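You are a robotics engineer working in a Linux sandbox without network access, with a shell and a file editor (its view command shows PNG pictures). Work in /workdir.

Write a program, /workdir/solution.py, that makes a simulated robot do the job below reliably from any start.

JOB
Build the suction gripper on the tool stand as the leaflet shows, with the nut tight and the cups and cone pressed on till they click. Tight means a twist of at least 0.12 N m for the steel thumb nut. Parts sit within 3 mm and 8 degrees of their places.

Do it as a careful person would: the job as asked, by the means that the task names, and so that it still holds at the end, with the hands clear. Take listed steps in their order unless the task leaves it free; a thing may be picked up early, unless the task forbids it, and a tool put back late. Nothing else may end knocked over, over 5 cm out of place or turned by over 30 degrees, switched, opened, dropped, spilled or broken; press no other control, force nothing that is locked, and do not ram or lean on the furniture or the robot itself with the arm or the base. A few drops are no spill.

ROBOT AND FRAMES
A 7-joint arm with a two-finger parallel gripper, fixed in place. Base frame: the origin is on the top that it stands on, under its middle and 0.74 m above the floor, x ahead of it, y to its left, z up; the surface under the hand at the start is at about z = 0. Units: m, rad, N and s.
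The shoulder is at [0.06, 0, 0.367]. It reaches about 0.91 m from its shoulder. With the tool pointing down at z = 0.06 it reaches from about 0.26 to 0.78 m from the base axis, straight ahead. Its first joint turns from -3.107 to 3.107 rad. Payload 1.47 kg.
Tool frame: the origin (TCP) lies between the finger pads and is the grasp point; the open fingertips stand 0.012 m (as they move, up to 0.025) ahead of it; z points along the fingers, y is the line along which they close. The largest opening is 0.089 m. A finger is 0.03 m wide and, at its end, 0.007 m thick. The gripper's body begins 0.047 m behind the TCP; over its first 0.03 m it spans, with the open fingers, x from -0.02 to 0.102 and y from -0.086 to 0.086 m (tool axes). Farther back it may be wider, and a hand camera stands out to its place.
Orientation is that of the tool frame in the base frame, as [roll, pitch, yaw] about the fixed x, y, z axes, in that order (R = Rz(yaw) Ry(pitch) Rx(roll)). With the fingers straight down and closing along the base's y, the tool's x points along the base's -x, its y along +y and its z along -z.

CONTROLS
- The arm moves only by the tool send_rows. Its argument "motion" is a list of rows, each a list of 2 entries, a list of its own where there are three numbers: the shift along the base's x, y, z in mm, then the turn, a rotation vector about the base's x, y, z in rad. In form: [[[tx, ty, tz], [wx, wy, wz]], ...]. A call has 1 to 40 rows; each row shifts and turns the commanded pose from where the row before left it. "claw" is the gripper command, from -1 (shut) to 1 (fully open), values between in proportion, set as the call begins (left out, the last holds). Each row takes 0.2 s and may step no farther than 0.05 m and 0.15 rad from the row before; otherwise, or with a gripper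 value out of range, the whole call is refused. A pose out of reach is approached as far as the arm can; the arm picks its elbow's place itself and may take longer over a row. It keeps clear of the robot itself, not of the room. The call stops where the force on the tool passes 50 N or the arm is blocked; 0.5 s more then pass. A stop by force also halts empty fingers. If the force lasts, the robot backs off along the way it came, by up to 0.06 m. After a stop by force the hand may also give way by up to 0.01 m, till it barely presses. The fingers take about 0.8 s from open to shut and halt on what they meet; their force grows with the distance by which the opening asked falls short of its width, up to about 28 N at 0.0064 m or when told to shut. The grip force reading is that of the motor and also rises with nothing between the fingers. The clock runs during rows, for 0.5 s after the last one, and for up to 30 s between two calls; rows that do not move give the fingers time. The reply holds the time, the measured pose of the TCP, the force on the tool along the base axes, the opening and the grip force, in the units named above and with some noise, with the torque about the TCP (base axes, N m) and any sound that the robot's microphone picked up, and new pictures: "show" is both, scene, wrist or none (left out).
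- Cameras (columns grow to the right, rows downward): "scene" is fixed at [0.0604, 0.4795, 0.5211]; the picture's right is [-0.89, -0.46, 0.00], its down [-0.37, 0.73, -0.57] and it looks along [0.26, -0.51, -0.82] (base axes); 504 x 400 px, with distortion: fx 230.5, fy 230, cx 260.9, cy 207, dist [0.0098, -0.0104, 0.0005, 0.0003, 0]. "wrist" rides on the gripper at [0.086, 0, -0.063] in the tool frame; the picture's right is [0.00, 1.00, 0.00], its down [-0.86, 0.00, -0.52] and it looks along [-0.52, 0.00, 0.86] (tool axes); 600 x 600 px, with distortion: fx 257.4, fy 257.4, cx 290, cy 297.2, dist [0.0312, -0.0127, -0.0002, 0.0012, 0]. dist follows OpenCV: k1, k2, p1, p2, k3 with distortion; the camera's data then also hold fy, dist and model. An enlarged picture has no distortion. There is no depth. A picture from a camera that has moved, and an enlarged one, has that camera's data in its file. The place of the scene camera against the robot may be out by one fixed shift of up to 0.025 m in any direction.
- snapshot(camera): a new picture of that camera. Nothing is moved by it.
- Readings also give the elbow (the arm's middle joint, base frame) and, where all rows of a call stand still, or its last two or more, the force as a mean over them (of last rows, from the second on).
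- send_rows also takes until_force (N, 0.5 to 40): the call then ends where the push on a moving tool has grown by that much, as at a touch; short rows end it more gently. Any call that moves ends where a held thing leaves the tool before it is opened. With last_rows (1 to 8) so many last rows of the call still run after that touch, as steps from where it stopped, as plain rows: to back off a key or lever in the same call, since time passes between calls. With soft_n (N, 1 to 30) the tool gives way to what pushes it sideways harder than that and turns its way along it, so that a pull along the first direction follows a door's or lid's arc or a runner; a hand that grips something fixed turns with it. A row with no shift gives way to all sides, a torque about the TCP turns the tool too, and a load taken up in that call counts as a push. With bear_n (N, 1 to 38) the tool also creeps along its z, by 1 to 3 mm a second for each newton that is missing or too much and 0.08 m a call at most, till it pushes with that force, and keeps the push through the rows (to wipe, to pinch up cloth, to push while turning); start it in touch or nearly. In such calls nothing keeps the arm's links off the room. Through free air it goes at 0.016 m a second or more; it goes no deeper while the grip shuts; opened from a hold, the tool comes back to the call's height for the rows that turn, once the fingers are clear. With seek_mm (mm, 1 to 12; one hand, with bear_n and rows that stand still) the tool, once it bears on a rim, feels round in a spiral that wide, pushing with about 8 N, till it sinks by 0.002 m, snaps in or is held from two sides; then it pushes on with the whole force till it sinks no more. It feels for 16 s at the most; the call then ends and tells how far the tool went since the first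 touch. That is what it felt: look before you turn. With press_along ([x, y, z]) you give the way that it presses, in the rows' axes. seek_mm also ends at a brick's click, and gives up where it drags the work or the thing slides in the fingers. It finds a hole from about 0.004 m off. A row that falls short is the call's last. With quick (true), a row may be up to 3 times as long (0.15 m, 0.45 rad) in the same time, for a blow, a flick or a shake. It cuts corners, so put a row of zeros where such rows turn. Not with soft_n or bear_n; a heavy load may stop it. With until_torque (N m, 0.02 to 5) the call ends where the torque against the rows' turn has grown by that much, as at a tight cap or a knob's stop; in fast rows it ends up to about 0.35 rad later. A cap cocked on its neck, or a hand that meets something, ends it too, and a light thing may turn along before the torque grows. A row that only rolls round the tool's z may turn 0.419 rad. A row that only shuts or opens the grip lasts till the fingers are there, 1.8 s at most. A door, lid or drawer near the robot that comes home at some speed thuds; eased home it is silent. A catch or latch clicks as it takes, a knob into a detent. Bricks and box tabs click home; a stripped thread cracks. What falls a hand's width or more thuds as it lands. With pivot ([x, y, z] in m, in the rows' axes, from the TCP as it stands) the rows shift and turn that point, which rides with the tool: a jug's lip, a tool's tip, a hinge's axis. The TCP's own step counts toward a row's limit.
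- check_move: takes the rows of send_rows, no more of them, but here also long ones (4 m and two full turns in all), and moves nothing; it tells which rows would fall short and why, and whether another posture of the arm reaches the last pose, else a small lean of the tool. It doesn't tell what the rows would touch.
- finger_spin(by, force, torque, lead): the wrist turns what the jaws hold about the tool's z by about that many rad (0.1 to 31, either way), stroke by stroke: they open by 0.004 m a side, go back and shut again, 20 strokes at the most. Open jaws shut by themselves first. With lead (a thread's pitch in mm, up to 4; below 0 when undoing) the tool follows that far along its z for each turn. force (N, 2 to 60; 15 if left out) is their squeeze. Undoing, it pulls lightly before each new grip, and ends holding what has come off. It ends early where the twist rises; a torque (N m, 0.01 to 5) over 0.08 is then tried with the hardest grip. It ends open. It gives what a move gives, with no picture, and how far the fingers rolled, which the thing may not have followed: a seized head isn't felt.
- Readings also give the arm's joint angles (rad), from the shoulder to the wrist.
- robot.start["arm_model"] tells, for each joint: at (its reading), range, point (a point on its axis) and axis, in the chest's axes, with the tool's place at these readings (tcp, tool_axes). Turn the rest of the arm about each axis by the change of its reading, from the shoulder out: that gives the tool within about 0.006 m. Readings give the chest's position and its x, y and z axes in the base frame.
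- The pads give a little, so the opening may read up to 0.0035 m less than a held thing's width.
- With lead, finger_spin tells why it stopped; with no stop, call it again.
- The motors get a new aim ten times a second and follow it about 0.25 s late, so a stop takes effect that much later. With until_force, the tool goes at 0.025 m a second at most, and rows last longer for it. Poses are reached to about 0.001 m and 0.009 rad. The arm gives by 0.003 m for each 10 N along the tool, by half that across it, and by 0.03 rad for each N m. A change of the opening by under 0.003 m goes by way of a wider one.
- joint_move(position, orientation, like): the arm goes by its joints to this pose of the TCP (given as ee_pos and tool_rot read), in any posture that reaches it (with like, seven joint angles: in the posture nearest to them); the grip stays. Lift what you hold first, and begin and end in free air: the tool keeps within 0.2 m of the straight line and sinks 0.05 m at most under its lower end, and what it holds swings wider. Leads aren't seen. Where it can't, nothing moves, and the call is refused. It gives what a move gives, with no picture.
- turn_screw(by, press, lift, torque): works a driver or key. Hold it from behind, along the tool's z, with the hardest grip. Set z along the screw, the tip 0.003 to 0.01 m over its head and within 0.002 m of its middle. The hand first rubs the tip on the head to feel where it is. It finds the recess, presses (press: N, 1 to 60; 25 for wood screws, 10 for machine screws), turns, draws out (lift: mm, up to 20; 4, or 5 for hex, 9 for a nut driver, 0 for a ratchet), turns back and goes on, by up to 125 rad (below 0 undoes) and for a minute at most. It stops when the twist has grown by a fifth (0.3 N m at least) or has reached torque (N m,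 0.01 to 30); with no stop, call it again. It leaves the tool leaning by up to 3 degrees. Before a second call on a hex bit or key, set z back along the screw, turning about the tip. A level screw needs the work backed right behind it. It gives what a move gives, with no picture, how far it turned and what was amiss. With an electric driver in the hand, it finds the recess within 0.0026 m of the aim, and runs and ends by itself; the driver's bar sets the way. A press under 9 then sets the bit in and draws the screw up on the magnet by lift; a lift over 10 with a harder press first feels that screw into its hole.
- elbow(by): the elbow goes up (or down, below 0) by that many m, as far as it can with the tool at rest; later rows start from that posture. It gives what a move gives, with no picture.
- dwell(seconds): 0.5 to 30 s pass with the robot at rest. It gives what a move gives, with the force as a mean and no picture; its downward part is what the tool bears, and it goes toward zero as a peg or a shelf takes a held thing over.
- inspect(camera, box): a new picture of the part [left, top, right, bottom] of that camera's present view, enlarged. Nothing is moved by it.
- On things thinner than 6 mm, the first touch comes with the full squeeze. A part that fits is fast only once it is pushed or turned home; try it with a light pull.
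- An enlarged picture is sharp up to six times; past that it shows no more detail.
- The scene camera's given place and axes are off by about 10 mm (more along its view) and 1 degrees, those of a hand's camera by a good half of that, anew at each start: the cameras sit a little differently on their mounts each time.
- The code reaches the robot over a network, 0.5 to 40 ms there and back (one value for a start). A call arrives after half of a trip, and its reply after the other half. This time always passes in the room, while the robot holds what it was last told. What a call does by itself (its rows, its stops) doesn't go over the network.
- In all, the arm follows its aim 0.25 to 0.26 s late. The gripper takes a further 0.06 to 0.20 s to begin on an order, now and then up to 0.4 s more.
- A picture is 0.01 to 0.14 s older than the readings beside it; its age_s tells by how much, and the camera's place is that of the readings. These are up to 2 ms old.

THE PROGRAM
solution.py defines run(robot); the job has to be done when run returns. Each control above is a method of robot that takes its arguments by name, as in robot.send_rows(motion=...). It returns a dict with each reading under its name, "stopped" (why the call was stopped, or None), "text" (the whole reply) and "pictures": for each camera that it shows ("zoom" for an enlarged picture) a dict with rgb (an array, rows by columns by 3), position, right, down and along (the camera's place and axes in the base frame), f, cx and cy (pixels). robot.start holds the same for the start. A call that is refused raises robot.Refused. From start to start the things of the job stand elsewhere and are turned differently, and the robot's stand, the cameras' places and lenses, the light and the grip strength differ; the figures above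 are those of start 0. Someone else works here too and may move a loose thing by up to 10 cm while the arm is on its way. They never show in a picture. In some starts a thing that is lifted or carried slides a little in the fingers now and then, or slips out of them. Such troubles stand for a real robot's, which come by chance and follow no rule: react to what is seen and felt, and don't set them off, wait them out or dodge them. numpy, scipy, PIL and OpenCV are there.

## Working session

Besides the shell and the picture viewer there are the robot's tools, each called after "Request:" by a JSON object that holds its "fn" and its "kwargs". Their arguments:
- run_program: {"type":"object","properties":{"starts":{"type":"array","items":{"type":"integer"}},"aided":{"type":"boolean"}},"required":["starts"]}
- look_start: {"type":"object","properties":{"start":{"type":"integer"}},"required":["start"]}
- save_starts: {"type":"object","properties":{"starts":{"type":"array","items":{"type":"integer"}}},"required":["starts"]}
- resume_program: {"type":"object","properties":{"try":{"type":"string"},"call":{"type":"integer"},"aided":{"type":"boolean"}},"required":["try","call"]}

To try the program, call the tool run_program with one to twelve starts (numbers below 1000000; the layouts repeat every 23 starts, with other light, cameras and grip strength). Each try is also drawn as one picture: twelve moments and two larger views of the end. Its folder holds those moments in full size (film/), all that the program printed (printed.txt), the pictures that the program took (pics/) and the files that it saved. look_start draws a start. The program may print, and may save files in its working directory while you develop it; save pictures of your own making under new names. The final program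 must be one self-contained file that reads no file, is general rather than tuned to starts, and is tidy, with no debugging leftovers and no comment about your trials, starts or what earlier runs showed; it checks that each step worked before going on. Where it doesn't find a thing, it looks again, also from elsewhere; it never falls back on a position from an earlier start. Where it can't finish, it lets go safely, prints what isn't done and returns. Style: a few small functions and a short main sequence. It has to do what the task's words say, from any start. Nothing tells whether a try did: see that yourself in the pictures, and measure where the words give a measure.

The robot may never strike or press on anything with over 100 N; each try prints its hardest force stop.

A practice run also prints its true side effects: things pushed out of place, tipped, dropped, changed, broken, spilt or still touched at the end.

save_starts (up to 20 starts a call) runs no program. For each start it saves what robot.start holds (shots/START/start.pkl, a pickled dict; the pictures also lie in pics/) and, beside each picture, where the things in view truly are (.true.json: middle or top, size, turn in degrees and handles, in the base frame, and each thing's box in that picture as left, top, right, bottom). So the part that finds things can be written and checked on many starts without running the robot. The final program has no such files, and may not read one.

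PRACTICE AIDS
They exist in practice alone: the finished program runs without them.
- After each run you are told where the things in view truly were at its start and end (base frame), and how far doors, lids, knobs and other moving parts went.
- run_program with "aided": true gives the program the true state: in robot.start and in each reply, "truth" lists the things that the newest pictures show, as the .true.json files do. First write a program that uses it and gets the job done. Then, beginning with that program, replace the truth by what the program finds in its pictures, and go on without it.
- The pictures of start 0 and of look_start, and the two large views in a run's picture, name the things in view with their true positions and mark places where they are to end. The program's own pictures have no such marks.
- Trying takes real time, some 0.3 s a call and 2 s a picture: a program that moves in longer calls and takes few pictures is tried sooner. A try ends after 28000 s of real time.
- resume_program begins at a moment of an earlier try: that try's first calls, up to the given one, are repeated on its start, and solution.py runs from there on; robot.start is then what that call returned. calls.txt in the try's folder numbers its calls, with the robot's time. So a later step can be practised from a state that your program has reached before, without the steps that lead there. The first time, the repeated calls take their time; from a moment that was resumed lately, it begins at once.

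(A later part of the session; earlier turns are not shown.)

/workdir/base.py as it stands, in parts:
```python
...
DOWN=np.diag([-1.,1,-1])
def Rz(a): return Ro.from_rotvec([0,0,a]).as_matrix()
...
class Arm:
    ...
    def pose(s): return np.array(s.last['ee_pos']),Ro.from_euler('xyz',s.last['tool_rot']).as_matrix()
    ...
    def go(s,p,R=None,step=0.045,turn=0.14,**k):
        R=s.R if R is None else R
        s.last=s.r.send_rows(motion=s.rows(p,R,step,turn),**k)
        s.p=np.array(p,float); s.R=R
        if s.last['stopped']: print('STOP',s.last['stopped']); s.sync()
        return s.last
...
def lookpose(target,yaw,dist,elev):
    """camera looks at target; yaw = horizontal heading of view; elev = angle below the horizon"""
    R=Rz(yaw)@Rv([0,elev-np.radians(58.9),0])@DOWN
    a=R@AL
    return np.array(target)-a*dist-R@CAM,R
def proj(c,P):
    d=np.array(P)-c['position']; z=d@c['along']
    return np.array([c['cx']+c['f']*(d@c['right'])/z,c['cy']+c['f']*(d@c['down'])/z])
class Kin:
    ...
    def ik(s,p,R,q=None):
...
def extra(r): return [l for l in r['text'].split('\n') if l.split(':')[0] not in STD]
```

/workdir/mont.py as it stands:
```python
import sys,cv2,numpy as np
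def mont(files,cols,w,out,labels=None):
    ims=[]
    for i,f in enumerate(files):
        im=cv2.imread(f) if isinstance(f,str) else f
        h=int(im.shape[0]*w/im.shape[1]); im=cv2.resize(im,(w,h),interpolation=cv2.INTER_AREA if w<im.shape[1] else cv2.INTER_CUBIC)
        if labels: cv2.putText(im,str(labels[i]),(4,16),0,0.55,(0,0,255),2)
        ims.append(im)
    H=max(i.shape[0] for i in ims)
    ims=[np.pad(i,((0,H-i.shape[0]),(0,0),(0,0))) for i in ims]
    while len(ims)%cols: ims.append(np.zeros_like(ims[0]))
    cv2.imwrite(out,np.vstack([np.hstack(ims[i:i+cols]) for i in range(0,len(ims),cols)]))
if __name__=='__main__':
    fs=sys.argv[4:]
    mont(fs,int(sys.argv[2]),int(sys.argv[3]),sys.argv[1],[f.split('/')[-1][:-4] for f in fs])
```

Request:
{"fn": "run_program", "kwargs": {"starts": [3], "aided": true}}

```text
start 3: the program ran to its end; ended at 77 s after 57 calls; force stops 0; side effects: none; picture: runs/006_start3/film.png
truly, at the start (base frame, m): wrist adapter middle [0.573, -0.138, 0.036], turned 162.0 degrees; gripper cross middle [0.408, -0.214, 0.025], turned 36.0 degrees; vacuum manifold middle [0.675, -0.093, 0.007], turned -79.0 degrees; filter sleeve middle [0.338, 0.295, 0.013], turned -43.0 degrees; air bridge middle [0.448, -0.006, 0.014], turned 162.0 degrees; filter sleeve middle [0.197, 0.219, 0.013], turned 102.0 degrees; air bridge middle [0.52, 0.04, 0.014], turned 30.0 degrees; filter sleeve middle [0.367, 0.094, 0.013], turned 45.0 degrees; air bridge middle [0.308, 0.322, 0.014], turned 74.0 degrees; filter sleeve middle [0.178, 0.329, 0.013], turned 52.0 degrees; air bridge middle [0.404, 0.242, 0.014], turned -43.0 degrees; steel thumb nut middle [0.567, 0.011, 0.007], turned 8.0 degrees; centring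 cone middle [0.635, -0.29, 0.014], turned -137.0 degrees; suction cup middle [0.25, 0.014, 0.015], turned 118.0 degrees; suction cup middle [0.081, 0.335, 0.015], turned -154.0 degrees; suction cup middle [0.468, 0.11, 0.015], turned 57.0 degrees
truly, at the end (base frame, m): wrist adapter middle [0.573, -0.138, 0.036], turned 162.0 degrees; gripper cross middle [0.408, -0.214, 0.025], turned 36.0 degrees; vacuum manifold middle [0.675, -0.093, 0.007], turned -79.0 degrees; filter sleeve middle [0.338, 0.295, 0.013], turned -43.0 degrees; air bridge middle [0.448, -0.006, 0.014], turned 162.0 degrees; filter sleeve middle [0.197, 0.219, 0.013], turned 102.0 degrees; air bridge middle [0.52, 0.04, 0.014], turned 30.0 degrees; filter sleeve middle [0.367, 0.094, 0.013], turned 45.0 degrees; air bridge middle [0.308, 0.322, 0.014], turned 74.0 degrees; filter sleeve middle [0.178, 0.329, 0.013], turned 52.0 degrees; air bridge middle [0.404, 0.242, 0.014], turned -43.0 degrees; steel thumb nut middle [0.567, 0.011, 0.007], turned 8.0 degrees; suction cup middle [0.25, 0.014, 0.015], turned 118.0 degrees; suction cup middle [0.081, 0.335, 0.015], turned -154.0 degrees; suction cup middle [0.468, 0.11, 0.015], turned 57.0 degrees; suction cup middle [0.41, 0.079, 0.015], turned -110.0 degrees
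0222 0.0 None ['mean force: [-0.14, 0.23, 0.07]']
STOP stopped in row 11: the force on the tool changed by as much as was asked; the commanded pose now lies on the row's line, as far along as the tool got
-0.5 [0.5199, -0.0514, 0.0253]
touch 62.5 err [0. 0. 0.] [0. 0. 0.] fk [-0.5 -0.5 -0.2] [-0.06  0.61 -0.04  2.23  0.09  0.3   0.42] [-0.2, -0.6, 0.6] 0.0222 0.0 stopped in row 11: the force on the tool changed by as much as was asked; the commanded pose now lies on the row's line, as far along as the tool got ["stopped in row 11: the force on the tool changed by as much as was asked; the commanded pose now lies on the row's line, as far along as the tool got"]
[0.5199, -0.0513, 0.0253] [0.0, -0.4, 0.5] ['mean force: [-0.13, -0.17, 0.19]']
open 65.6 err [-0.2  0.  -0.8] [ 2. -1. -0.] fk [-0.1 -0.1  0.3] [-0.05  0.59 -0.05  2.24  0.09  0.32  0.43] [-0.3, -0.2, 0.5] 0.0081 0.0 None ['mean force: [0.12, 0.08, 0.1]']
STOP stopped in row 13: the force on the tool changed by as much as was asked; the commanded pose now lies on the row's line, as far along as the tool got
-0.8 [0.5203, -0.0499, 0.0251]
touch 68.6 err [0. 0. 0.] [0. 0. 0.] fk [0.5 0.7 0.5] [-0.05  0.61 -0.04  2.23  0.09  0.3   0.43] [-0.5, -0.3, -0.1] 0.0081 0.2 stopped in row 13: the force on the tool changed by as much as was asked; the commanded pose now lies on the row's line, as far along as the tool got ["stopped in row 13: the force on the tool changed by as much as was asked; the commanded pose now lies on the row's line, as far along as the tool got"]
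[0.5203, -0.0498, 0.0251] [0.2, 0.3, -0.2] ['mean force: [-0.09, -0.2, 0.38]']
open 71.7 err [ 0.5  0.3 -1.5] [ 2. -1. -0.] fk [-1.   0.  -0.4] [-0.05  0.59 -0.05  2.24  0.09  0.32  0.43] [-0.6, 0.3, 0.1] 0.0001 21.4 None ['mean force: [-0.03, 0.13, 0.11]']
STOP stopped in row 12: the force on the tool changed by as much as was asked; the commanded pose now lies on the row's line, as far along as the tool got
-1 [0.5192, -0.0497, 0.0244]
touch 74.7 err [0. 0. 0.] [0. 0. 0.] fk [-0.  -0.4  0.4] [-0.05  0.61 -0.04  2.23  0.09  0.3   0.42] [0.0, -0.2, -0.4] 0.0001 21.6 stopped in row 12: the force on the tool changed by as much as was asked; the commanded pose now lies on the row's line, as far along as the tool got ["stopped in row 12: the force on the tool changed by as much as was asked; the commanded pose now lies on the row's line, as far along as the tool got"]
[0.5191, -0.0497, 0.0244] [0.9, 0.2, 0.8] ['mean force: [0.25, -0.03, 0.62]']
```

```bash
cd /workdir; cat $(ls -d runs/* | tail -1)/printed.txt
```

```text
[-4.0900e-02  1.0000e-04  1.2493e+00] [[-1. -0. -0.]
 [ 0. -1.  0.]
 [-0.  0.  1.]] [[ 6.0000e-02  0.0000e+00  3.6700e-01]
 [ 6.0000e-02  0.0000e+00  3.6700e-01]
 [ 5.9900e-02  0.0000e+00  6.6000e-01]
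 [ 1.1250e-01  1.0000e-04  6.6000e-01]
 [ 3.5000e-02  1.0000e-04  1.0025e+00]
 [ 3.5000e-02  1.0000e-04  1.0025e+00]
 [-4.0900e-02  1.0000e-04  1.0995e+00]] [[ 0.  0.  1.]
 [-0.  1.  0.]
 [-0. -0.  1.]
 [-0.  1. -0.]
 [-0.  0.  1.]
 [ 0.  1. -0.]
 [-0.  0.  1.]]
[-4.33790527e-01 -3.74008263e-01 -2.79225838e-05  2.81594237e+00
 -6.20466663e-05  6.99650414e-01 -4.33627778e-01]
jm 3.8 err [ 0.   0.  -0.3] [-2. -4. -2.] fk [ 0.2 -0.2  0.5] [-0.43 -0.38 -0.01  2.82 -0.    0.7  -0.43] [0.5, -0.2, -0.3] 0.0886 0.1 None []
dwell 4.8 err [0. 0. 0.] [-2. -4. -2.] fk [-0.1 -0.1  0.1] [-0.43 -0.38 -0.01  2.82 -0.    0.7  -0.43] [-0.5, 0.0, 0.0] 0.0886 0.2 None ['mean force: [0.04, -0.32, 0.24]']
dwell 5.8 err [0. 0. 0.] [-2. -4. -2.] fk [-0.1 -0.1  0.1] [-0.43 -0.38 -0.01  2.82 -0.    0.7  -0.43] [0.5, 0.0, 0.0] 0.0886 0.1 None ['mean force: [-0.14, -0.07, -0.24]']
zero 6.5 err [0. 0. 0.] [-2. -4. -2.] fk [-0.1 -0.1  0.1] [-0.43 -0.38 -0.01  2.82 -0.    0.7  -0.43] [0.5, -0.2, 0.3] 0.0886 0.0 None ['mean force: [-0.32, -0.32, 0.24]']
zero 7.2 err [0. 0. 0.] [-2. -4. -2.] fk [-0.1 -0.1  0.1] [-0.43 -0.38 -0.01  2.82 -0.    0.7  -0.43] [-0.3, -0.4, 0.4] 0.0886 0.0 None ['mean force: [0.02, -0.01, -0.04]']
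go[0, 0, -0.1] 8.3 err [-0.4 -1.  -0.7] [-1. -2. -2.] fk [-0.2 -0.3  0.2] [-0.42  0.03 -0.02  2.86  0.    0.25 -0.44] [0.4, -0.8, 0.8] 0.0886 0.2 None []
 zero 9.0 err [-0.4 -0.8 -1. ] [-2. -4. -2.] fk [ 0.2 -0.   0. ] [-0.42  0.03 -0.02  2.86  0.    0.25 -0.44] [-0.3, -0.4, -0.1] 0.0886 0.1 None ['mean force: [0.09, 0.22, 0.02]']
go[0.0003, 0, 0] 9.7 err [ 0.2 -1.1 -0.9] [-2. -4. -2.] fk [0.8 0.2 0.4] [-0.42  0.03 -0.02  2.86  0.    0.25 -0.44] [-0.4, -0.6, 0.8] 0.0886 0.0 None []
 zero 10.4 err [ 0.2 -1.1 -0.9] [-2. -4. -2.] fk [-0.2  0.7 -0.1] [-0.42  0.03 -0.02  2.86  0.    0.25 -0.44] [-0.3, 0.3, -0.8] 0.0886 0.0 None ['mean force: [0.21, -0.02, 0.04]']
go[0.0003, 0, 0] 11.1 err [-0.1 -1.1 -0.9] [-2. -4. -2.] fk [-0.2  0.7 -0.1] [-0.42  0.03 -0.02  2.86  0.    0.25 -0.44] [0.9, -0.8, -0.6] 0.0886 0.1 None []
 zero 11.8 err [-0.1 -1.1 -0.9] [-2. -4. -2.] fk [-0.2  0.7 -0.1] [-0.42  0.03 -0.02  2.86  0.    0.25 -0.44] [0.0, 0.0, 0.7] 0.0886 0.0 None ['mean force: [-0.2, -0.24, 0.14]']
go[0, 0.0003, 0] 12.5 err [-0.  -0.3  0.1] [-2. -4. -2.] fk [ 0.2  0.4 -0. ] [-0.41  0.03 -0.02  2.86  0.    0.25 -0.43] [-0.9, -0.5, 0.0] 0.0886 0.1 None []
 zero 13.2 err [-0.1 -0.4  0. ] [-2. -4. -2.] fk [ 0.1 -0.1  0.1] [-0.41  0.03 -0.02  2.86  0.    0.25 -0.43] [-0.2, 0.0, -0.7] 0.0886 0.1 None ['mean force: [-0.02, 0.02, 0.29]']
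go[0, -0.0006, 0] 13.9 err [-0.4 -1.   0.8] [-2. -4. -2.] fk [-0.2  0.4 -0.1] [-0.42  0.02 -0.02  2.86  0.    0.26 -0.44] [-1.2, 0.9, -0.9] 0.0886 0.0 None []
 zero 14.6 err [-0.2  0.   0.4] [-2. -4. -2.] fk [-0.4  0.1 -0.1] [-0.42  0.02 -0.02  2.86  0.    0.25 -0.44] [0.5, -0.1, -0.5] 0.0886 0.1 None ['mean force: [-0.27, 0.26, 0.03]']
go[0.1, 0, 0] 15.8 err [-0.8 -0.3  0.3] [ 1. -0. -2.] fk [0.2 0.3 0.3] [-0.34  0.24  0.01  2.54 -0.01  0.36 -0.32] [0.0, -0.1, -0.4] 0.0886 0.0 None []
 zero 16.4 err [-0.7 -0.3  0.6] [ 1. -0. -2.] fk [0.4 0.2 0.4] [-0.34  0.24  0.01  2.54 -0.01  0.36 -0.32] [0.1, -0.9, -0.3] 0.0886 0.0 None ['mean force: [0.11, 0.0, -0.21]']
go[0, 0.1, 0] 17.6 err [ 1.2 -0.5 -0.4] [-4. -2. -3.] fk [-0.6 -0.1 -0.3] [-0.14  0.2   0.07  2.6  -0.05  0.34 -0.03] [0.2, -0.2, 0.1] 0.0886 0.1 None []
 zero 18.3 err [ 1.2 -0.7 -0.6] [-0.  0. -2.] fk [0.1 0.6 0.3] [-0.15  0.2   0.07  2.6  -0.04  0.34 -0.04] [-0.3, -0.2, -0.2] 0.0886 0.1 None ['mean force: [0.08, 0.1, -0.05]']
go[-0.1, -0.1, 0] 19.6 err [0.4 2.4 2.6] [ 2. -2. -2.] fk [0.4 0.2 0.4] [-0.37  0.01 -0.05  2.86  0.01  0.26 -0.43] [0.1, 0.0, 0.1] 0.0886 0.1 None []
 zero 20.3 err [0.9 2.7 2.5] [-0.  0. -2.] fk [0.2 0.5 0.1] [-0.37  0.01 -0.05  2.86  0.    0.26 -0.42] [0.1, 0.5, -0.3] 0.0886 0.1 None ['mean force: [-0.14, -0.13, 0.5]']
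turn 23.1 err [-0.4 -0.3  0. ] [ 2. -1. -3.] fk [-0.5  0.1  0. ] [-0.41  0.03 -0.02  2.86  0.01  0.26 -1.94] [-0.3, 0.3, 0.7] 0.0886 0.0 None []
turn 25.8 err [-0.  -0.6  0.4] [ 2. -2. -7.] fk [ 0.4 -0.1  0.2] [-0.35  0.03 -0.09  2.86  0.01  0.26 -0.44] [0.5, 0.5, 0.8] 0.0886 0.1 None []
{'stopped': None, 'text': 'would fall short: row 2 (row 2: the arm is stretched; short by 0.158 m and 0.0 rad; no clear posture reaches the last pose from here)', 'would fall short': 'row 2 (row 2: the arm is stretched; short by 0.158 m and 0.0 rad; no clear posture reaches the last pose from here)', 'truth': [{'name': 'wrist adapter', 'centre': [0.573, -0.138, 0.036], 'size': [0.05, 0.05, 0.071], 'yaw': 162.0, 'tilt': 0, 'foot_top_z': [0.0, 0.071]}, {'name': 'gripper cross', 'centre': [0.408, -0.214, 0.025], 'size': [0.18, 0.18, 0.05], 'yaw': 36.0, 'tilt': 0, 'foot_top_z': [0.0, 0.05]}, {'name': 'vacuum manifold', 'centre': [0.675, -0.093, 0.007], 'size': [0.056, 0.056, 0.013], 'yaw': -79.0, 'tilt': 0, 'foot_top_z': [0.0, 0.013]}, {'name': 'filter sleeve', 'centre': [0.338, 0.295, 0.013], 'size': [0.016, 0.016, 0.026], 'yaw': -43.0, 'tilt': 0, 'foot_top_z': [0.0, 0.026]}, {'name': 'air bridge', 'centre': [0.448, -0.006, 0.014], 'size': [0.042, 0.012, 0.027], 'yaw': 162.0, 'tilt': 0, 'foot_top_z': [0.0, 0.027]}, {'name': 'filter sleeve', 'centre': [0.197, 0.219, 0.013], 'size': [0.016, 0.016, 0.026], 'yaw': 102.0, 'tilt': 0, 'foot_top_z': [0.0, 0.026]}, {'name': 'air bridge', 'centre': [0.52, 0.04, 0.014], 'size': [0.042, 0.012, 0.027], 'yaw': 30.0, 'tilt': 0, 'foot_top_z': [0.0, 0.027]}, {'name': 'filter sleeve', 'centre': [0.367, 0.094, 0.013], 'size': [0.016, 0.016, 0.026], 'yaw': 45.0, 'tilt': 0, 'foot_top_z': [0.0, 0.026]}, {'name': 'air bridge', 'centre': [0.308, 0.322, 0.014], 'size':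 [0.042, 0.012, 0.027], 'yaw': 74.0, 'tilt': 0, 'foot_top_z': [0.0, 0.027]}, {'name': 'filter sleeve', 'centre': [0.178, 0.329, 0.013], 'size': [0.016, 0.016, 0.026], 'yaw': 52.0, 'tilt': 0, 'foot_top_z': [0.0, 0.026]}, {'name': 'air bridge', 'centre': [0.404, 0.242, 0.014], 'size': [0.042, 0.012, 0.027], 'yaw': -43.0, 'tilt': 0, 'foot_top_z': [0.0, 0.027]}, {'name': 'steel thumb nut', 'centre': [0.567, 0.011, 0.007], 'size': [0.024, 0.024, 0.014], 'yaw': 8.0, 'tilt': 0, 'foot_top_z': [0.0, 0.014]}, {'name': 'centring cone', 'centre': [0.635, -0.29, 0.014], 'size': [0.016, 0.016, 0.027], 'yaw': -137.0, 'tilt': 0, 'foot_top_z': [0.0, 0.027]}, {'name': 'suction cup', 'centre': [0.25, 0.014, 0.015], 'size': [0.027, 0.027, 0.029], 'yaw': 118.0, 'tilt': 0, 'foot_top_z': [0.0, 0.029]}, {'name': 'suction cup', 'centre': [0.081, 0.335, 0.015], 'size': [0.027, 0.027, 0.029], 'yaw': -154.0, 'tilt': 0, 'foot_top_z': [0.0, 0.029]}, {'name': 'suction cup', 'centre': [0.468, 0.11, 0.015], 'size': [0.027, 0.027, 0.029], 'yaw': 57.0, 'tilt': 0, 'foot_top_z': [0.0, 0.029]}], 'pictures': {}}
{'stopped': None, 'text': 'every row is in reach', 'every row is in reach': '', 'truth': [{'name': 'wrist adapter', 'centre': [0.573, -0.138, 0.036], 'size': [0.05, 0.05, 0.071], 'yaw': 162.0, 'tilt': 0, 'foot_top_z': [0.0, 0.071]}, {'name': 'gripper cross', 'centre': [0.408, -0.214, 0.025], 'size': [0.18, 0.18, 0.05], 'yaw': 36.0, 'tilt': 0, 'foot_top_z': [0.0, 0.05]}, {'name': 'vacuum manifold', 'centre': [0.675, -0.093, 0.007], 'size': [0.056, 0.056, 0.013], 'yaw': -79.0, 'tilt': 0, 'foot_top_z': [0.0, 0.013]}, {'name': 'filter sleeve', 'centre': [0.338, 0.295, 0.013], 'size': [0.016, 0.016, 0.026], 'yaw': -43.0, 'tilt': 0, 'foot_top_z': [0.0, 0.026]}, {'name': 'air bridge', 'centre': [0.448, -0.006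, 0.014], 'size': [0.042, 0.012, 0.027], 'yaw': 162.0, 'tilt': 0, 'foot_top_z': [0.0, 0.027]}, {'name': 'filter sleeve', 'centre': [0.197, 0.219, 0.013], 'size': [0.016, 0.016, 0.026], 'yaw': 102.0, 'tilt': 0, 'foot_top_z': [0.0, 0.026]}, {'name': 'air bridge', 'centre': [0.52, 0.04, 0.014], 'size': [0.042, 0.012, 0.027], 'yaw': 30.0, 'tilt': 0, 'foot_top_z': [0.0, 0.027]}, {'name': 'filter sleeve', 'centre': [0.367, 0.094, 0.013], 'size': [0.016, 0.016, 0.026], 'yaw': 45.0, 'tilt': 0, 'foot_top_z': [0.0, 0.026]}, {'name': 'air bridge', 'centre': [0.308, 0.322, 0.014], 'size': [0.042, 0.012, 0.027], 'yaw': 74.0, 'tilt': 0, 'foot_top_z': [0.0, 0.027]}, {'name': 'filter sleeve', 'centre': [0.178, 0.329, 0.013], 'size': [0.016, 0.016, 0.026], 'yaw': 52.0, 'tilt': 0, 'foot_top_z': [0.0, 0.026]}, {'name': 'air bridge', 'centre': [0.404, 0.242, 0.014], 'size': [0.042, 0.012, 0.027], 'yaw': -43.0, 'tilt': 0, 'foot_top_z': [0.0, 0.027]}, {'name': 'steel thumb nut', 'centre': [0.567, 0.011, 0.007], 'size': [0.024, 0.024, 0.014], 'yaw': 8.0, 'tilt': 0, 'foot_top_z': [0.0, 0.014]}, {'name': 'centring cone', 'centre': [0.635, -0.29, 0.014], 'size': [0.016, 0.016, 0.027], 'yaw': -137.0, 'tilt': 0, 'foot_top_z': [0.0, 0.027]}, {'name': 'suction cup', 'centre': [0.25, 0.014, 0.015], 'size': [0.027, 0.027, 0.029], 'yaw': 118.0, 'tilt': 0, 'foot_top_z': [0.0, 0.029]}, {'name': 'suction cup', 'centre': [0.081, 0.335, 0.015], 'size': [0.027, 0.027, 0.029], 'yaw': -154.0, 'tilt': 0, 'foot_top_z': [0.0, 0.029]}, {'name': 'suction cup', 'centre': [0.468, 0.11, 0.015], 'size': [0.027, 0.027, 0.029], 'yaw': 57.0, 'tilt': 0, 'foot_top_z': [0.0, 0.029]}], 'pictures': {}}
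{'stopped': None, 'text': 'would fall short: row 1 (row 1: joint 4 at its end (1 is at the shoulder); short by 0.132 m and 0.0 rad; no clear posture reaches the last pose from here)', 'would fall short': 'row 1 (row 1: joint 4 at its end (1 is at the shoulder); short by 0.132 m and 0.0 rad; no clear posture reaches the last pose from here)', 'truth': [{'name': 'wrist adapter', 'centre': [0.573, -0.138, 0.036], 'size': [0.05, 0.05, 0.071], 'yaw': 162.0, 'tilt': 0, 'foot_top_z': [0.0, 0.071]}, {'name': 'gripper cross', 'centre': [0.408, -0.214, 0.025], 'size': [0.18, 0.18, 0.05], 'yaw': 36.0, 'tilt': 0, 'foot_top_z': [0.0, 0.05]}, {'name': 'vacuum manifold', 'centre': [0.675, -0.093, 0.007], 'size': [0.056, 0.056, 0.013], 'yaw': -79.0, 'tilt': 0, 'foot_top_z': [0.0, 0.013]}, {'name': 'filter sleeve', 'centre': [0.338, 0.295, 0.013], 'size': [0.016, 0.016, 0.026], 'yaw': -43.0, 'tilt': 0, 'foot_top_z': [0.0, 0.026]}, {'name': 'air bridge', 'centre': [0.448, -0.006, 0.014], 'size': [0.042, 0.012, 0.027], 'yaw': 162.0, 'tilt': 0, 'foot_top_z': [0.0, 0.027]}, {'name': 'filter sleeve', 'centre': [0.197, 0.219, 0.013], 'size': [0.016, 0.016, 0.026], 'yaw': 102.0, 'tilt': 0, 'foot_top_z': [0.0, 0.026]}, {'name': 'air bridge', 'centre': [0.52, 0.04, 0.014], 'size': [0.042, 0.012, 0.027], 'yaw': 30.0, 'tilt': 0, 'foot_top_z': [0.0, 0.027]}, {'name': 'filter sleeve', 'centre': [0.367, 0.094, 0.013], 'size': [0.016, 0.016, 0.026], 'yaw': 45.0, 'tilt': 0, 'foot_top_z': [0.0, 0.026]}, {'name': 'air bridge', 'centre': [0.308, 0.322, 0.014], 'size': [0.042, 0.012, 0.027], 'yaw': 74.0, 'tilt': 0, 'foot_top_z': [0.0, 0.027]}, {'name': 'filter sleeve', 'centre': [0.178, 0.329, 0.013], 'size': [0.016, 0.016, 0.026], 'yaw': 52.0, 'tilt': 0, 'foot_top_z': [0.0, 0.026]}, {'name': 'air bridge',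 'centre': [0.404, 0.242, 0.014], 'size': [0.042, 0.012, 0.027], 'yaw': -43.0, 'tilt': 0, 'foot_top_z': [0.0, 0.027]}, {'name': 'steel thumb nut', 'centre': [0.567, 0.011, 0.007], 'size': [0.024, 0.024, 0.014], 'yaw': 8.0, 'tilt': 0, 'foot_top_z': [0.0, 0.014]}, {'name': 'centring cone', 'centre': [0.635, -0.29, 0.014], 'size': [0.016, 0.016, 0.027], 'yaw': -137.0, 'tilt': 0, 'foot_top_z': [0.0, 0.027]}, {'name': 'suction cup', 'centre': [0.25, 0.014, 0.015], 'size': [0.027, 0.027, 0.029], 'yaw': 118.0, 'tilt': 0, 'foot_top_z': [0.0, 0.029]}, {'name': 'suction cup', 'centre': [0.081, 0.335, 0.015], 'size': [0.027, 0.027, 0.029], 'yaw': -154.0, 'tilt': 0, 'foot_top_z': [0.0, 0.029]}, {'name': 'suction cup', 'centre': [0.468, 0.11, 0.015], 'size': [0.027, 0.027, 0.029], 'yaw': 57.0, 'tilt': 0, 'foot_top_z': [0.0, 0.029]}], 'pictures': {}}
open 30.7 err [1.3 0.4 0.4] [ 5. -3.  5.] fk [-0.4  0.6 -0.1] [-0.06  0.58 -0.04  2.24  0.08  0.32  0.42] [0.5, 0.2, -0.9] 0.0886 0.1 None ['mean force: [0.01, 0.03, -0.31]']
STOP stopped in row 26: the force on the tool changed by as much as was asked; the commanded pose now lies on the row's line, as far along as the tool got
1 [0.5202, -0.0487, 0.0123]
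touch 36.5 err [0. 0. 0.] [0. 0. 0.] fk [-0.6 -0.3 -0.2] [-0.06  0.65 -0.04  2.22  0.09  0.27  0.42] [-0.7, -0.9, 0.0] 0.0886 0.1 stopped in row 26: the force on the tool changed by as much as was asked; the commanded pose now lies on the row's line, as far along as the tool got ["stopped in row 26: the force on the tool changed by as much as was asked; the commanded pose now lies on the row's line, as far along as the tool got"]
[0.5203, -0.0488, 0.0124] [-0.1, 0.3, 0.4] ['mean force: [-0.24, 0.31, 0.27]']
open 39.6 err [ 0.9  0.  -0.5] [ 0.  0. -9.] fk [-0.  -0.4 -0.1] [-0.06  0.59 -0.04  2.23  0.09  0.32  0.43] [-0.2, 0.5, 0.6] 0.0708 0.0 None ['mean force: [-0.07, 0.1, 0.06]']
STOP stopped in row 19: the force on the tool changed by as much as was asked; the commanded pose now lies on the row's line, as far along as the tool got
0.6 [0.5204, -0.0509, 0.0187]
touch 43.8 err [0. 0. 0.] [0. 0. 0.] fk [0.  0.5 0.1] [-0.06  0.63 -0.04  2.22  0.09  0.28  0.42] [-0.6, -0.2, 0.3] 0.0708 0.1 stopped in row 19: the force on the tool changed by as much as was asked; the commanded pose now lies on the row's line, as far along as the tool got ["stopped in row 19: the force on the tool changed by as much as was asked; the commanded pose now lies on the row's line, as far along as the tool got"]
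[0.5203, -0.0509, 0.0187] [-0.6, 0.5, -0.2] ['mean force: [0.13, -0.12, 0.12]']
open 46.9 err [-0.8 -0.5  1.1] [0. 0. 0.] fk [-0.2  0.7  0.2] [-0.05  0.58 -0.04  2.24  0.09  0.32  0.43] [-0.3, -0.1, 0.1] 0.0528 0.1 None ['mean force: [-0.11, -0.23, 0.08]']
STOP stopped in row 15: the force on the tool changed by as much as was asked; the commanded pose now lies on the row's line, as far along as the tool got
0.2 [0.5196, -0.05, 0.0225]
touch 50.4 err [0. 0. 0.] [0. 0. 0.] fk [-0.2 -0.1  0.1] [-0.06  0.62 -0.04  2.23  0.09  0.29  0.43] [0.3, 0.1, 0.8] 0.0533 0.1 stopped in row 15: the force on the tool changed by as much as was asked; the commanded pose now lies on the row's line, as far along as the tool got ["stopped in row 15: the force on the tool changed by as much as was asked; the commanded pose now lies on the row's line, as far along as the tool got"]
[0.5196, -0.05, 0.0225] [-0.8, -0.4, -0.1] ['mean force: [-0.09, -0.07, 0.28]']
open 53.5 err [-0.2  0.1 -0.1] [0. 0. 0.] fk [-0.5  0.9 -0.3] [-0.05  0.58 -0.04  2.24  0.09  0.32  0.43] [0.3, -1.2, 0.9] 0.0361 0.0 None ['mean force: [0.17, 0.19, 0.21]']
STOP stopped in row 13: the force on the tool changed by as much as was asked; the commanded pose now lies on the row's line, as far along as the tool got
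-0.2 [0.5199, -0.0498, 0.0247]
touch 56.6 err [0. 0. 0.] [0. 0. 0.] fk [-0.5 -0.3 -0.3] [-0.05  0.62 -0.04  2.23  0.09  0.3   0.43] [0.5, -0.6, 0.0] 0.0361 0.0 stopped in row 13: the force on the tool changed by as much as was asked; the commanded pose now lies on the row's line, as far along as the tool got ["stopped in row 13: the force on the tool changed by as much as was asked; the commanded pose now lies on the row's line, as far along as the tool got"]
[0.5199, -0.0498, 0.0247] [-0.5, 0.0, -0.2] ['mean force: [0.08, -0.2, 0.14]']
open 59.7 err [-0.3 -0.8 -1.2] [ 2. -1. -0.] fk [-0.2  0.8 -0.1] [-0.05  0.59 -0.04  2.24  0.09  0.32  0.43] [0.7, -0.6, 0.2] 0.0222 0.0 None ['mean force: [-0.14, 0.23, 0.07]']
STOP stopped in row 11: the force on the tool changed by as much as was asked; the commanded pose now lies on the row's line, as far along as the tool got
-0.5 [0.5199, -0.0514, 0.0253]
touch 62.5 err [0. 0. 0.] [0. 0. 0.] fk [-0.5 -0.5 -0.2] [-0.06  0.61 -0.04  2.23  0.09  0.3   0.42] [-0.2, -0.6, 0.6] 0.0222 0.0 stopped in row 11: the force on the tool changed by as much as was asked; the commanded pose now lies on the row's line, as far along as the tool got ["stopped in row 11: the force on the tool changed by as much as was asked; the commanded pose now lies on the row's line, as far along as the tool got"]
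[0.5199, -0.0513, 0.0253] [0.0, -0.4, 0.5] ['mean force: [-0.13, -0.17, 0.19]']
open 65.6 err [-0.2  0.  -0.8] [ 2. -1. -0.] fk [-0.1 -0.1  0.3] [-0.05  0.59 -0.05  2.24  0.09  0.32  0.43] [-0.3, -0.2, 0.5] 0.0081 0.0 None ['mean force: [0.12, 0.08, 0.1]']
STOP stopped in row 13: the force on the tool changed by as much as was asked; the commanded pose now lies on the row's line, as far along as the tool got
-0.8 [0.5203, -0.0499, 0.0251]
touch 68.6 err [0. 0. 0.] [0. 0. 0.] fk [0.5 0.7 0.5] [-0.05  0.61 -0.04  2.23  0.09  0.3   0.43] [-0.5, -0.3, -0.1] 0.0081 0.2 stopped in row 13: the force on the tool changed by as much as was asked; the commanded pose now lies on the row's line, as far along as the tool got ["stopped in row 13: the force on the tool changed by as much as was asked; the commanded pose now lies on the row's line, as far along as the tool got"]
[0.5203, -0.0498, 0.0251] [0.2, 0.3, -0.2] ['mean force: [-0.09, -0.2, 0.38]']
open 71.7 err [ 0.5  0.3 -1.5] [ 2. -1. -0.] fk [-1.   0.  -0.4] [-0.05  0.59 -0.05  2.24  0.09  0.32  0.43] [-0.6, 0.3, 0.1] 0.0001 21.4 None ['mean force: [-0.03, 0.13, 0.11]']
STOP stopped in row 12: the force on the tool changed by as much as was asked; the commanded pose now lies on the row's line, as far along as the tool got
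-1 [0.5192, -0.0497, 0.0244]
touch 74.7 err [0. 0. 0.] [0. 0. 0.] fk [-0.  -0.4  0.4] [-0.05  0.61 -0.04  2.23  0.09  0.3   0.42] [0.0, -0.2, -0.4] 0.0001 21.6 stopped in row 12: the force on the tool changed by as much as was asked; the commanded pose now lies on the row's line, as far along as the tool got ["stopped in row 12: the force on the tool changed by as much as was asked; the commanded pose now lies on the row's line, as far along as the tool got"]
[0.5191, -0.0497, 0.0244] [0.9, 0.2, 0.8] ['mean force: [0.25, -0.03, 0.62]']
```

```bash
cd /workdir; cat base.py > solution.py; cat >> solution.py <<'E'
def run(robot):
    a=Arm(robot); K=Kin(robot.start)
    Z=[[0,0,0],[0,0,0]]
    def jm(p,R):
        q=K.ik(p,R)
        if q is None: return False
        try: a.jm(p,R,like=list(q))
        except robot.Refused as e: log.write(str(e)+'\n'); return False
        a.p=np.array(p,float);a.R=R; return True
    log=open('log.txt','w')
    R=Rz(np.pi)@DOWN; jm([0.36,-0.125,0.15],R)
    rec=[]
    for ax in (0,1,2):
        for sg in [1]*14+[-1]*14:
            d=np.zeros(3); d[ax]=sg*(0.00025 if ax<2 else 0.001)
            r=a.go(a.p+d); rec.append(np.r_[a.p,r['ee_pos'],Ro.from_matrix(a.pose()[1]@R.T).as_rotvec(),r['joint angles']])
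    np.save('fine.npy',rec)
    T=robot.start['truth']
    def find(n,k=0): return [t for t in T if t['name']==n][k]
    items=[('stand',[0.372,-0.012,0.03],0.15)]
    for n,k in(('wrist adapter',0),('gripper cross',0),('vacuum manifold',0),('centring cone',0),('steel thumb nut',0)):
        t=find(n,k); items.append((n,t['centre'],max(t['size'])*1.1+0.02))
    items+=[('bridge',[0.52,0.04,0.014],0.07),('sleeve',[0.367,0.094,0.013],0.05),('cup',[0.468,0.11,0.015],0.05)]
    out=[]
    for n,c,sz in items:
        az=np.arctan2(c[1],c[0]-0.06)
        for yaw,el in ((0,88),(0,45),(-1.5,55),(-2.9,20),(1.5,30)):
            p,R=lookpose(c,az+np.pi+yaw,(0.22 if sz>0.08 else 0.19)+(0.08 if el<35 else 0),np.radians(el))
            if p[2]<0.115: p[2]=0.115
            a.go(a.p+[0,0,max(0,0.2-a.p[2])])
            if not jm([p[0],p[1],0.2],R): continue
            a.go(p,R); r=a.go(p,R,show='wrist')
            cam=r['pictures']['wrist']; u=proj(cam,c); h=max(50,sz/2/np.linalg.norm(c-cam['position'])*257)
            z=robot.inspect(camera='wrist',box=[int(u[0]-h),int(u[1]-h),int(u[0]+h),int(u[1]+h)])
            log.write(str((n,el,np.round(p,3),r['ee_pos'],extra(r)))+'\n')
            out.append((n,el,r,z))
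    pickle.dump(out,open('parts.pkl','wb'))
E
```

```text
(no output)
```

Request:
{"fn": "run_program", "kwargs": {"starts": [3], "aided": true}}

```text
start 3: the program ran to its end; ended at 256 s after 278 calls; force stops 0; side effects: none; picture: runs/007_start3/film.png
truly, at the start (base frame, m): wrist adapter middle [0.573, -0.138, 0.036], turned 162.0 degrees; gripper cross middle [0.408, -0.214, 0.025], turned 36.0 degrees; vacuum manifold middle [0.675, -0.093, 0.007], turned -79.0 degrees; filter sleeve middle [0.338, 0.295, 0.013], turned -43.0 degrees; air bridge middle [0.448, -0.006, 0.014], turned 162.0 degrees; filter sleeve middle [0.197, 0.219, 0.013], turned 102.0 degrees; air bridge middle [0.52, 0.04, 0.014], turned 30.0 degrees; filter sleeve middle [0.367, 0.094, 0.013], turned 45.0 degrees; air bridge middle [0.308, 0.322, 0.014], turned 74.0 degrees; filter sleeve middle [0.178, 0.329, 0.013], turned 52.0 degrees; air bridge middle [0.404, 0.242, 0.014], turned -43.0 degrees; steel thumb nut middle [0.567, 0.011, 0.007], turned 8.0 degrees; centring cone middle [0.635, -0.29, 0.014], turned -137.0 degrees; suction cup middle [0.25, 0.014, 0.015], turned 118.0 degrees; suction cup middle [0.081, 0.335, 0.015], turned -154.0 degrees; suction cup middle [0.468, 0.11, 0.015], turned 57.0 degrees
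truly, at the end (base frame, m): wrist adapter middle [0.573, -0.138, 0.036], turned 162.0 degrees; gripper cross middle [0.408, -0.214, 0.025], turned 36.0 degrees; vacuum manifold middle [0.675, -0.093, 0.007], turned -79.0 degrees; filter sleeve middle [0.338, 0.295, 0.013], turned -43.0 degrees; air bridge middle [0.448, -0.006, 0.014], turned 162.0 degrees; filter sleeve middle [0.197, 0.219, 0.013], turned 102.0 degrees; air bridge middle [0.52, 0.04, 0.014], turned 30.0 degrees; filter sleeve middle [0.367, 0.094, 0.013], turned 45.0 degrees; air bridge middle [0.308, 0.322, 0.014], turned 74.0 degrees; filter sleeve middle [0.178, 0.329, 0.013], turned 52.0 degrees; air bridge middle [0.404, 0.242, 0.014], turned -43.0 degrees; steel thumb nut middle [0.567, 0.011, 0.007], turned 8.0 degrees; centring cone middle [0.635, -0.29, 0.014], turned -137.0 degrees; suction cup middle [0.25, 0.014, 0.015], turned 118.0 degrees; suction cup middle [0.081, 0.335, 0.015], turned -154.0 degrees; suction cup middle [0.468, 0.11, 0.015], turned 57.0 degrees
```

```bash
cd /workdir; D=$(ls -d runs/* | tail -1); echo $D; python3 - <<E
import numpy as np,pickle
from mont import *
np.set_printoptions(linewidth=220,suppress=True,precision=1)
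r=np.load('$D/fine.npy')
for ax in range(3):
    s=r[ax*28:ax*28+28]
    print('cmd',(s[:,ax]-r[-1,ax])*1000)
    for k in range(3): print('xyz'[k],(s[:,3+k]-r[-1,k])*1000)
o=pickle.load(open('$D/parts.pkl','rb'))
print([t for t in o[0][3]['truth'] if t['name'] not in('air bridge','filter sleeve','suction cup')])
mont([np.ascontiguousarray(z['pictures']['zoom']['rgb'][::-1,::-1,::-1]) for n,el,r,z in o],9,210,'view/a.png',list(range(len(o))))
E
```

```text
runs/007_start3
cmd [0.2 0.5 0.7 1.  1.2 1.5 1.7 2.  2.2 2.5 2.7 3.  3.2 3.5 3.2 3.  2.7 2.5 2.2 2.  1.7 1.5 1.2 1.  0.7 0.5 0.2 0. ]
x [ 0.4  0.5  0.4  0.4  1.3  1.3  1.3  1.3  1.3  1.3  1.3  2.3  2.3  2.3  2.3  2.3  2.3  2.3  1.2  1.2  1.2  1.2  1.2  1.2  1.2  1.2  0.7 -0.1]
y [ 0.   0.1  0.1  0.1 -0.1 -0.2 -0.1 -0.1 -0.2 -0.2 -0.2  0.1  0.   0.   0.   0.   0.   0.  -0.4 -0.4 -0.3 -0.3 -0.4 -0.3 -0.3 -0.3  0.1  0.4]
z [-0.4  0.5  0.4  0.4  0.4  0.4  0.5  0.4  0.4  0.4  0.4  0.6  0.6  0.6  0.6  0.6  0.6  0.6  0.6  0.6  0.5  0.6  0.6  0.6  0.6  0.6  0.6  0.5]
cmd [0.3 0.5 0.8 1.  1.3 1.5 1.8 2.  2.3 2.5 2.8 3.  3.3 3.5 3.3 3.  2.8 2.5 2.3 2.  1.8 1.5 1.3 1.  0.8 0.5 0.3 0. ]
x [-0.1  0.  -1.  -0.9  0.3  0.2  0.1  0.2  0.2  0.2  0.2 -1.  -1.  -0.4  0.3 -0.3 -0.1 -0.1 -0.1 -0.1 -0.4 -0.4 -0.4 -0.3 -0.3 -0.4 -0.5  0.4]
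y [ 0.4  1.5  1.7  1.7  2.5  2.4  2.5  2.5  2.5  2.5  3.4  3.6  3.6  4.8  4.6  4.6  3.   3.2  3.1  3.1  1.8  1.9  0.7  0.8  0.8 -0.4 -0.3  0. ]
z [ 0.5  0.1  0.4  0.3  1.3  1.2  0.2  0.3  0.3  0.3 -0.9 -0.6 -0.6 -0.9 -0.1 -0.4 -0.1 -0.2 -0.2 -0.2 -0.3 -0.3  0.   0.   0.   1.1  1.  -0.6]
cmd [ 1.  2.  3.  4.  5.  6.  7.  8.  9. 10. 11. 12. 13. 14. 13. 12. 11. 10.  9.  8.  7.  6.  5.  4.  3.  2.  1.  0.]
x [ 0.   0.2  0.1  0.2  0.   0.1  0.2  0.2  0.5  0.   0.7  0.5  0.4  1.3  0.2  0.6 -0.3 -0.1 -0.7 -0.4 -0.5 -0.4 -0.4  0.  -0.1 -0.2 -0.5  0. ]
y [-0.1 -0.1 -0.3 -0.3 -0.2 -0.1 -0.4 -0.4 -0.1 -0.3  0.6 -0.3 -0.4 -0.5 -0.2  0.7 -0.4  0.9 -0.4 -0.2 -0.2 -0.3 -0.2 -0.5 -0.5 -0.4 -0.3  0.5]
z [ 0.6  2.4  3.4  4.5  5.7  6.6  7.4  7.3  8.5  9.4 10.6 11.5 12.4 14.  13.8 12.3 10.9  9.7  8.4  7.3  6.4  6.5  5.2  3.9  2.9  1.8  0.7 -0.9]
[{'name': 'wrist adapter', 'centre': [0.573, -0.138, 0.036], 'size': [0.05, 0.05, 0.071], 'yaw': 162.0, 'tilt': 0, 'foot_top_z': [0.0, 0.071]}, {'name': 'gripper cross', 'centre': [0.408, -0.214, 0.025], 'size': [0.18, 0.18, 0.05], 'yaw': 36.0, 'tilt': 0, 'foot_top_z': [0.0, 0.05]}, {'name': 'vacuum manifold', 'centre': [0.675, -0.093, 0.007], 'size': [0.056, 0.056, 0.013], 'yaw': -79.0, 'tilt': 0, 'foot_top_z': [0.0, 0.013]}, {'name': 'steel thumb nut', 'centre': [0.567, 0.011, 0.007], 'size': [0.024, 0.024, 0.014], 'yaw': 8.0, 'tilt': 0, 'foot_top_z': [0.0, 0.014]}, {'name': 'centring cone', 'centre': [0.635, -0.29, 0.014], 'size': [0.016, 0.016, 0.027], 'yaw': -137.0, 'tilt': 0, 'foot_top_z': [0.0, 0.027]}]
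```

View /workdir/view/a.png

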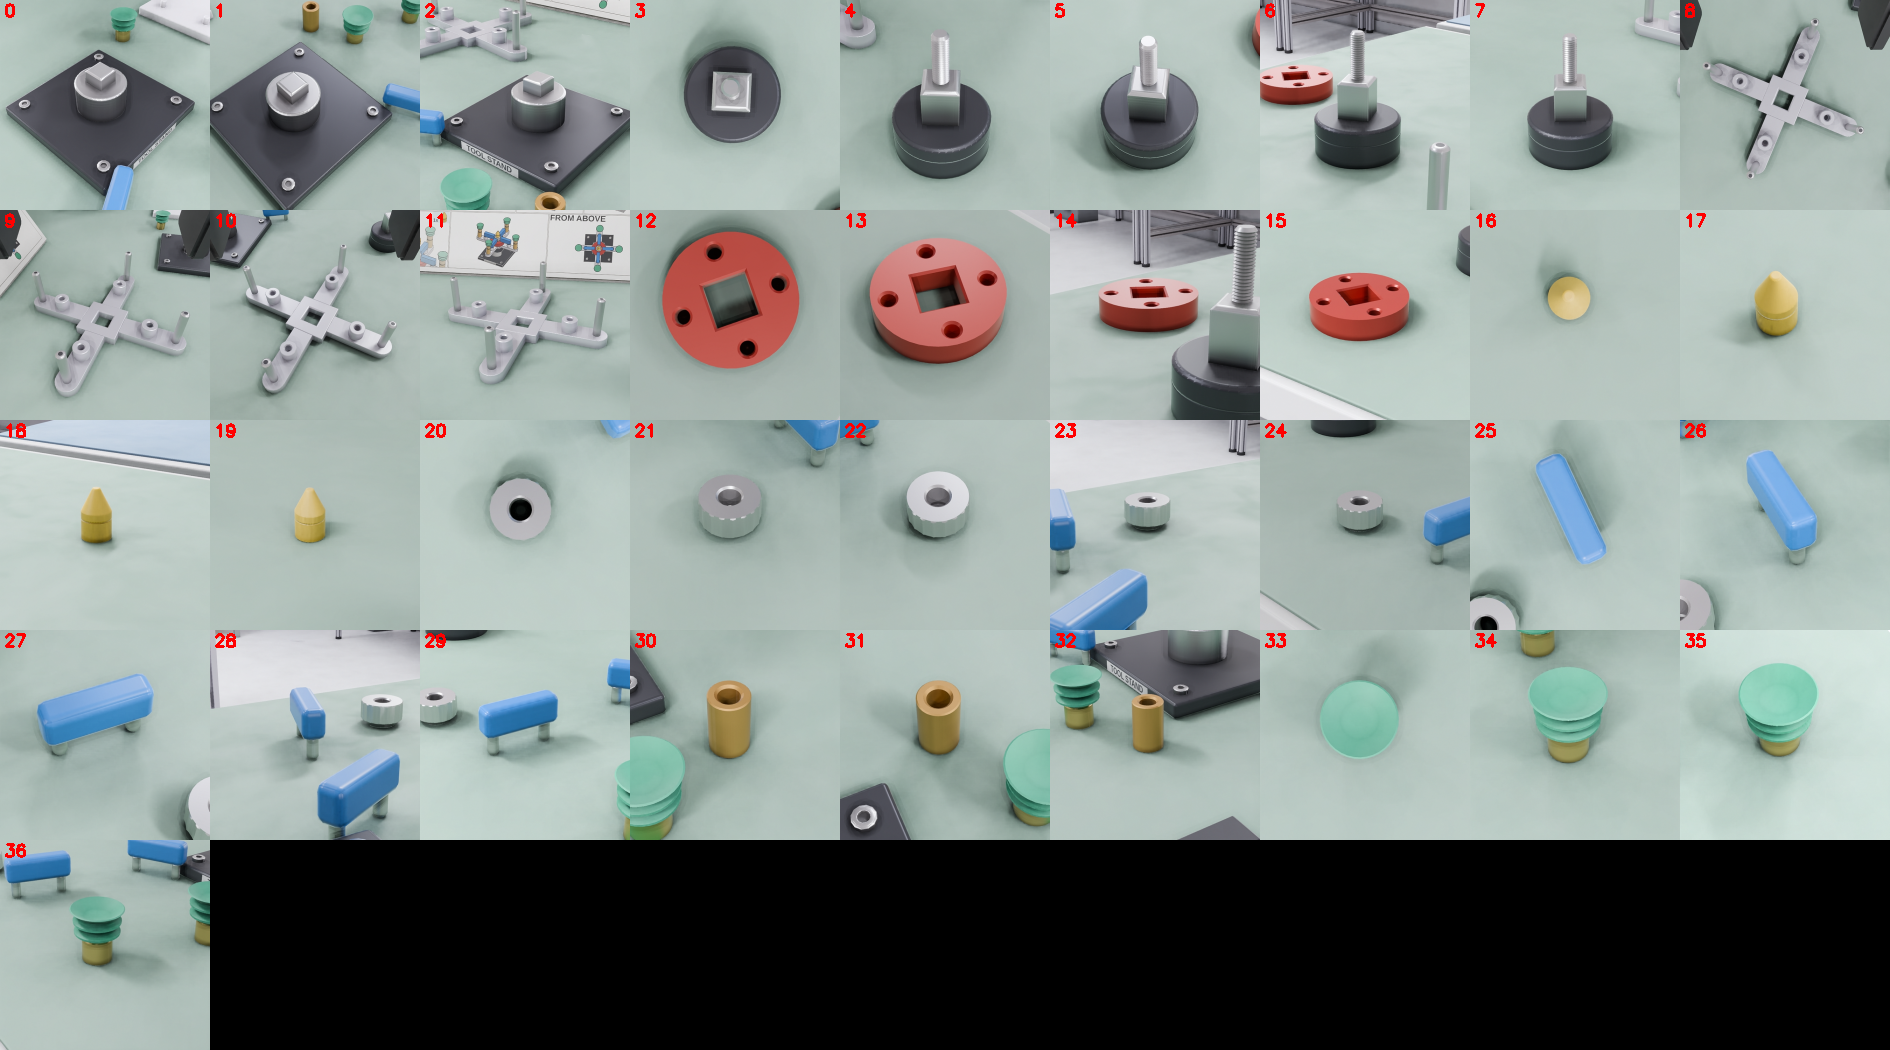

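```bash
cd /workdir; python3 - <<E
import numpy as np,pickle
from mont import *
o=pickle.load(open('runs/007_start3/parts.pkl','rb'))
I=[np.ascontiguousarray(z['pictures']['zoom']['rgb'][::-1,::-1,::-1]) for n,el,r,z in o]
mont([I[1],I[2][130:430,190:490],I[7][60:540,50:530],I[11][130:530,50:450],I[23][170:370,170:370],I[36][140:380,160:400],I[29][130:390,150:410],I[18][160:380,160:380]],4,480,'view/a.png')
E
```

```text
(no output)
```

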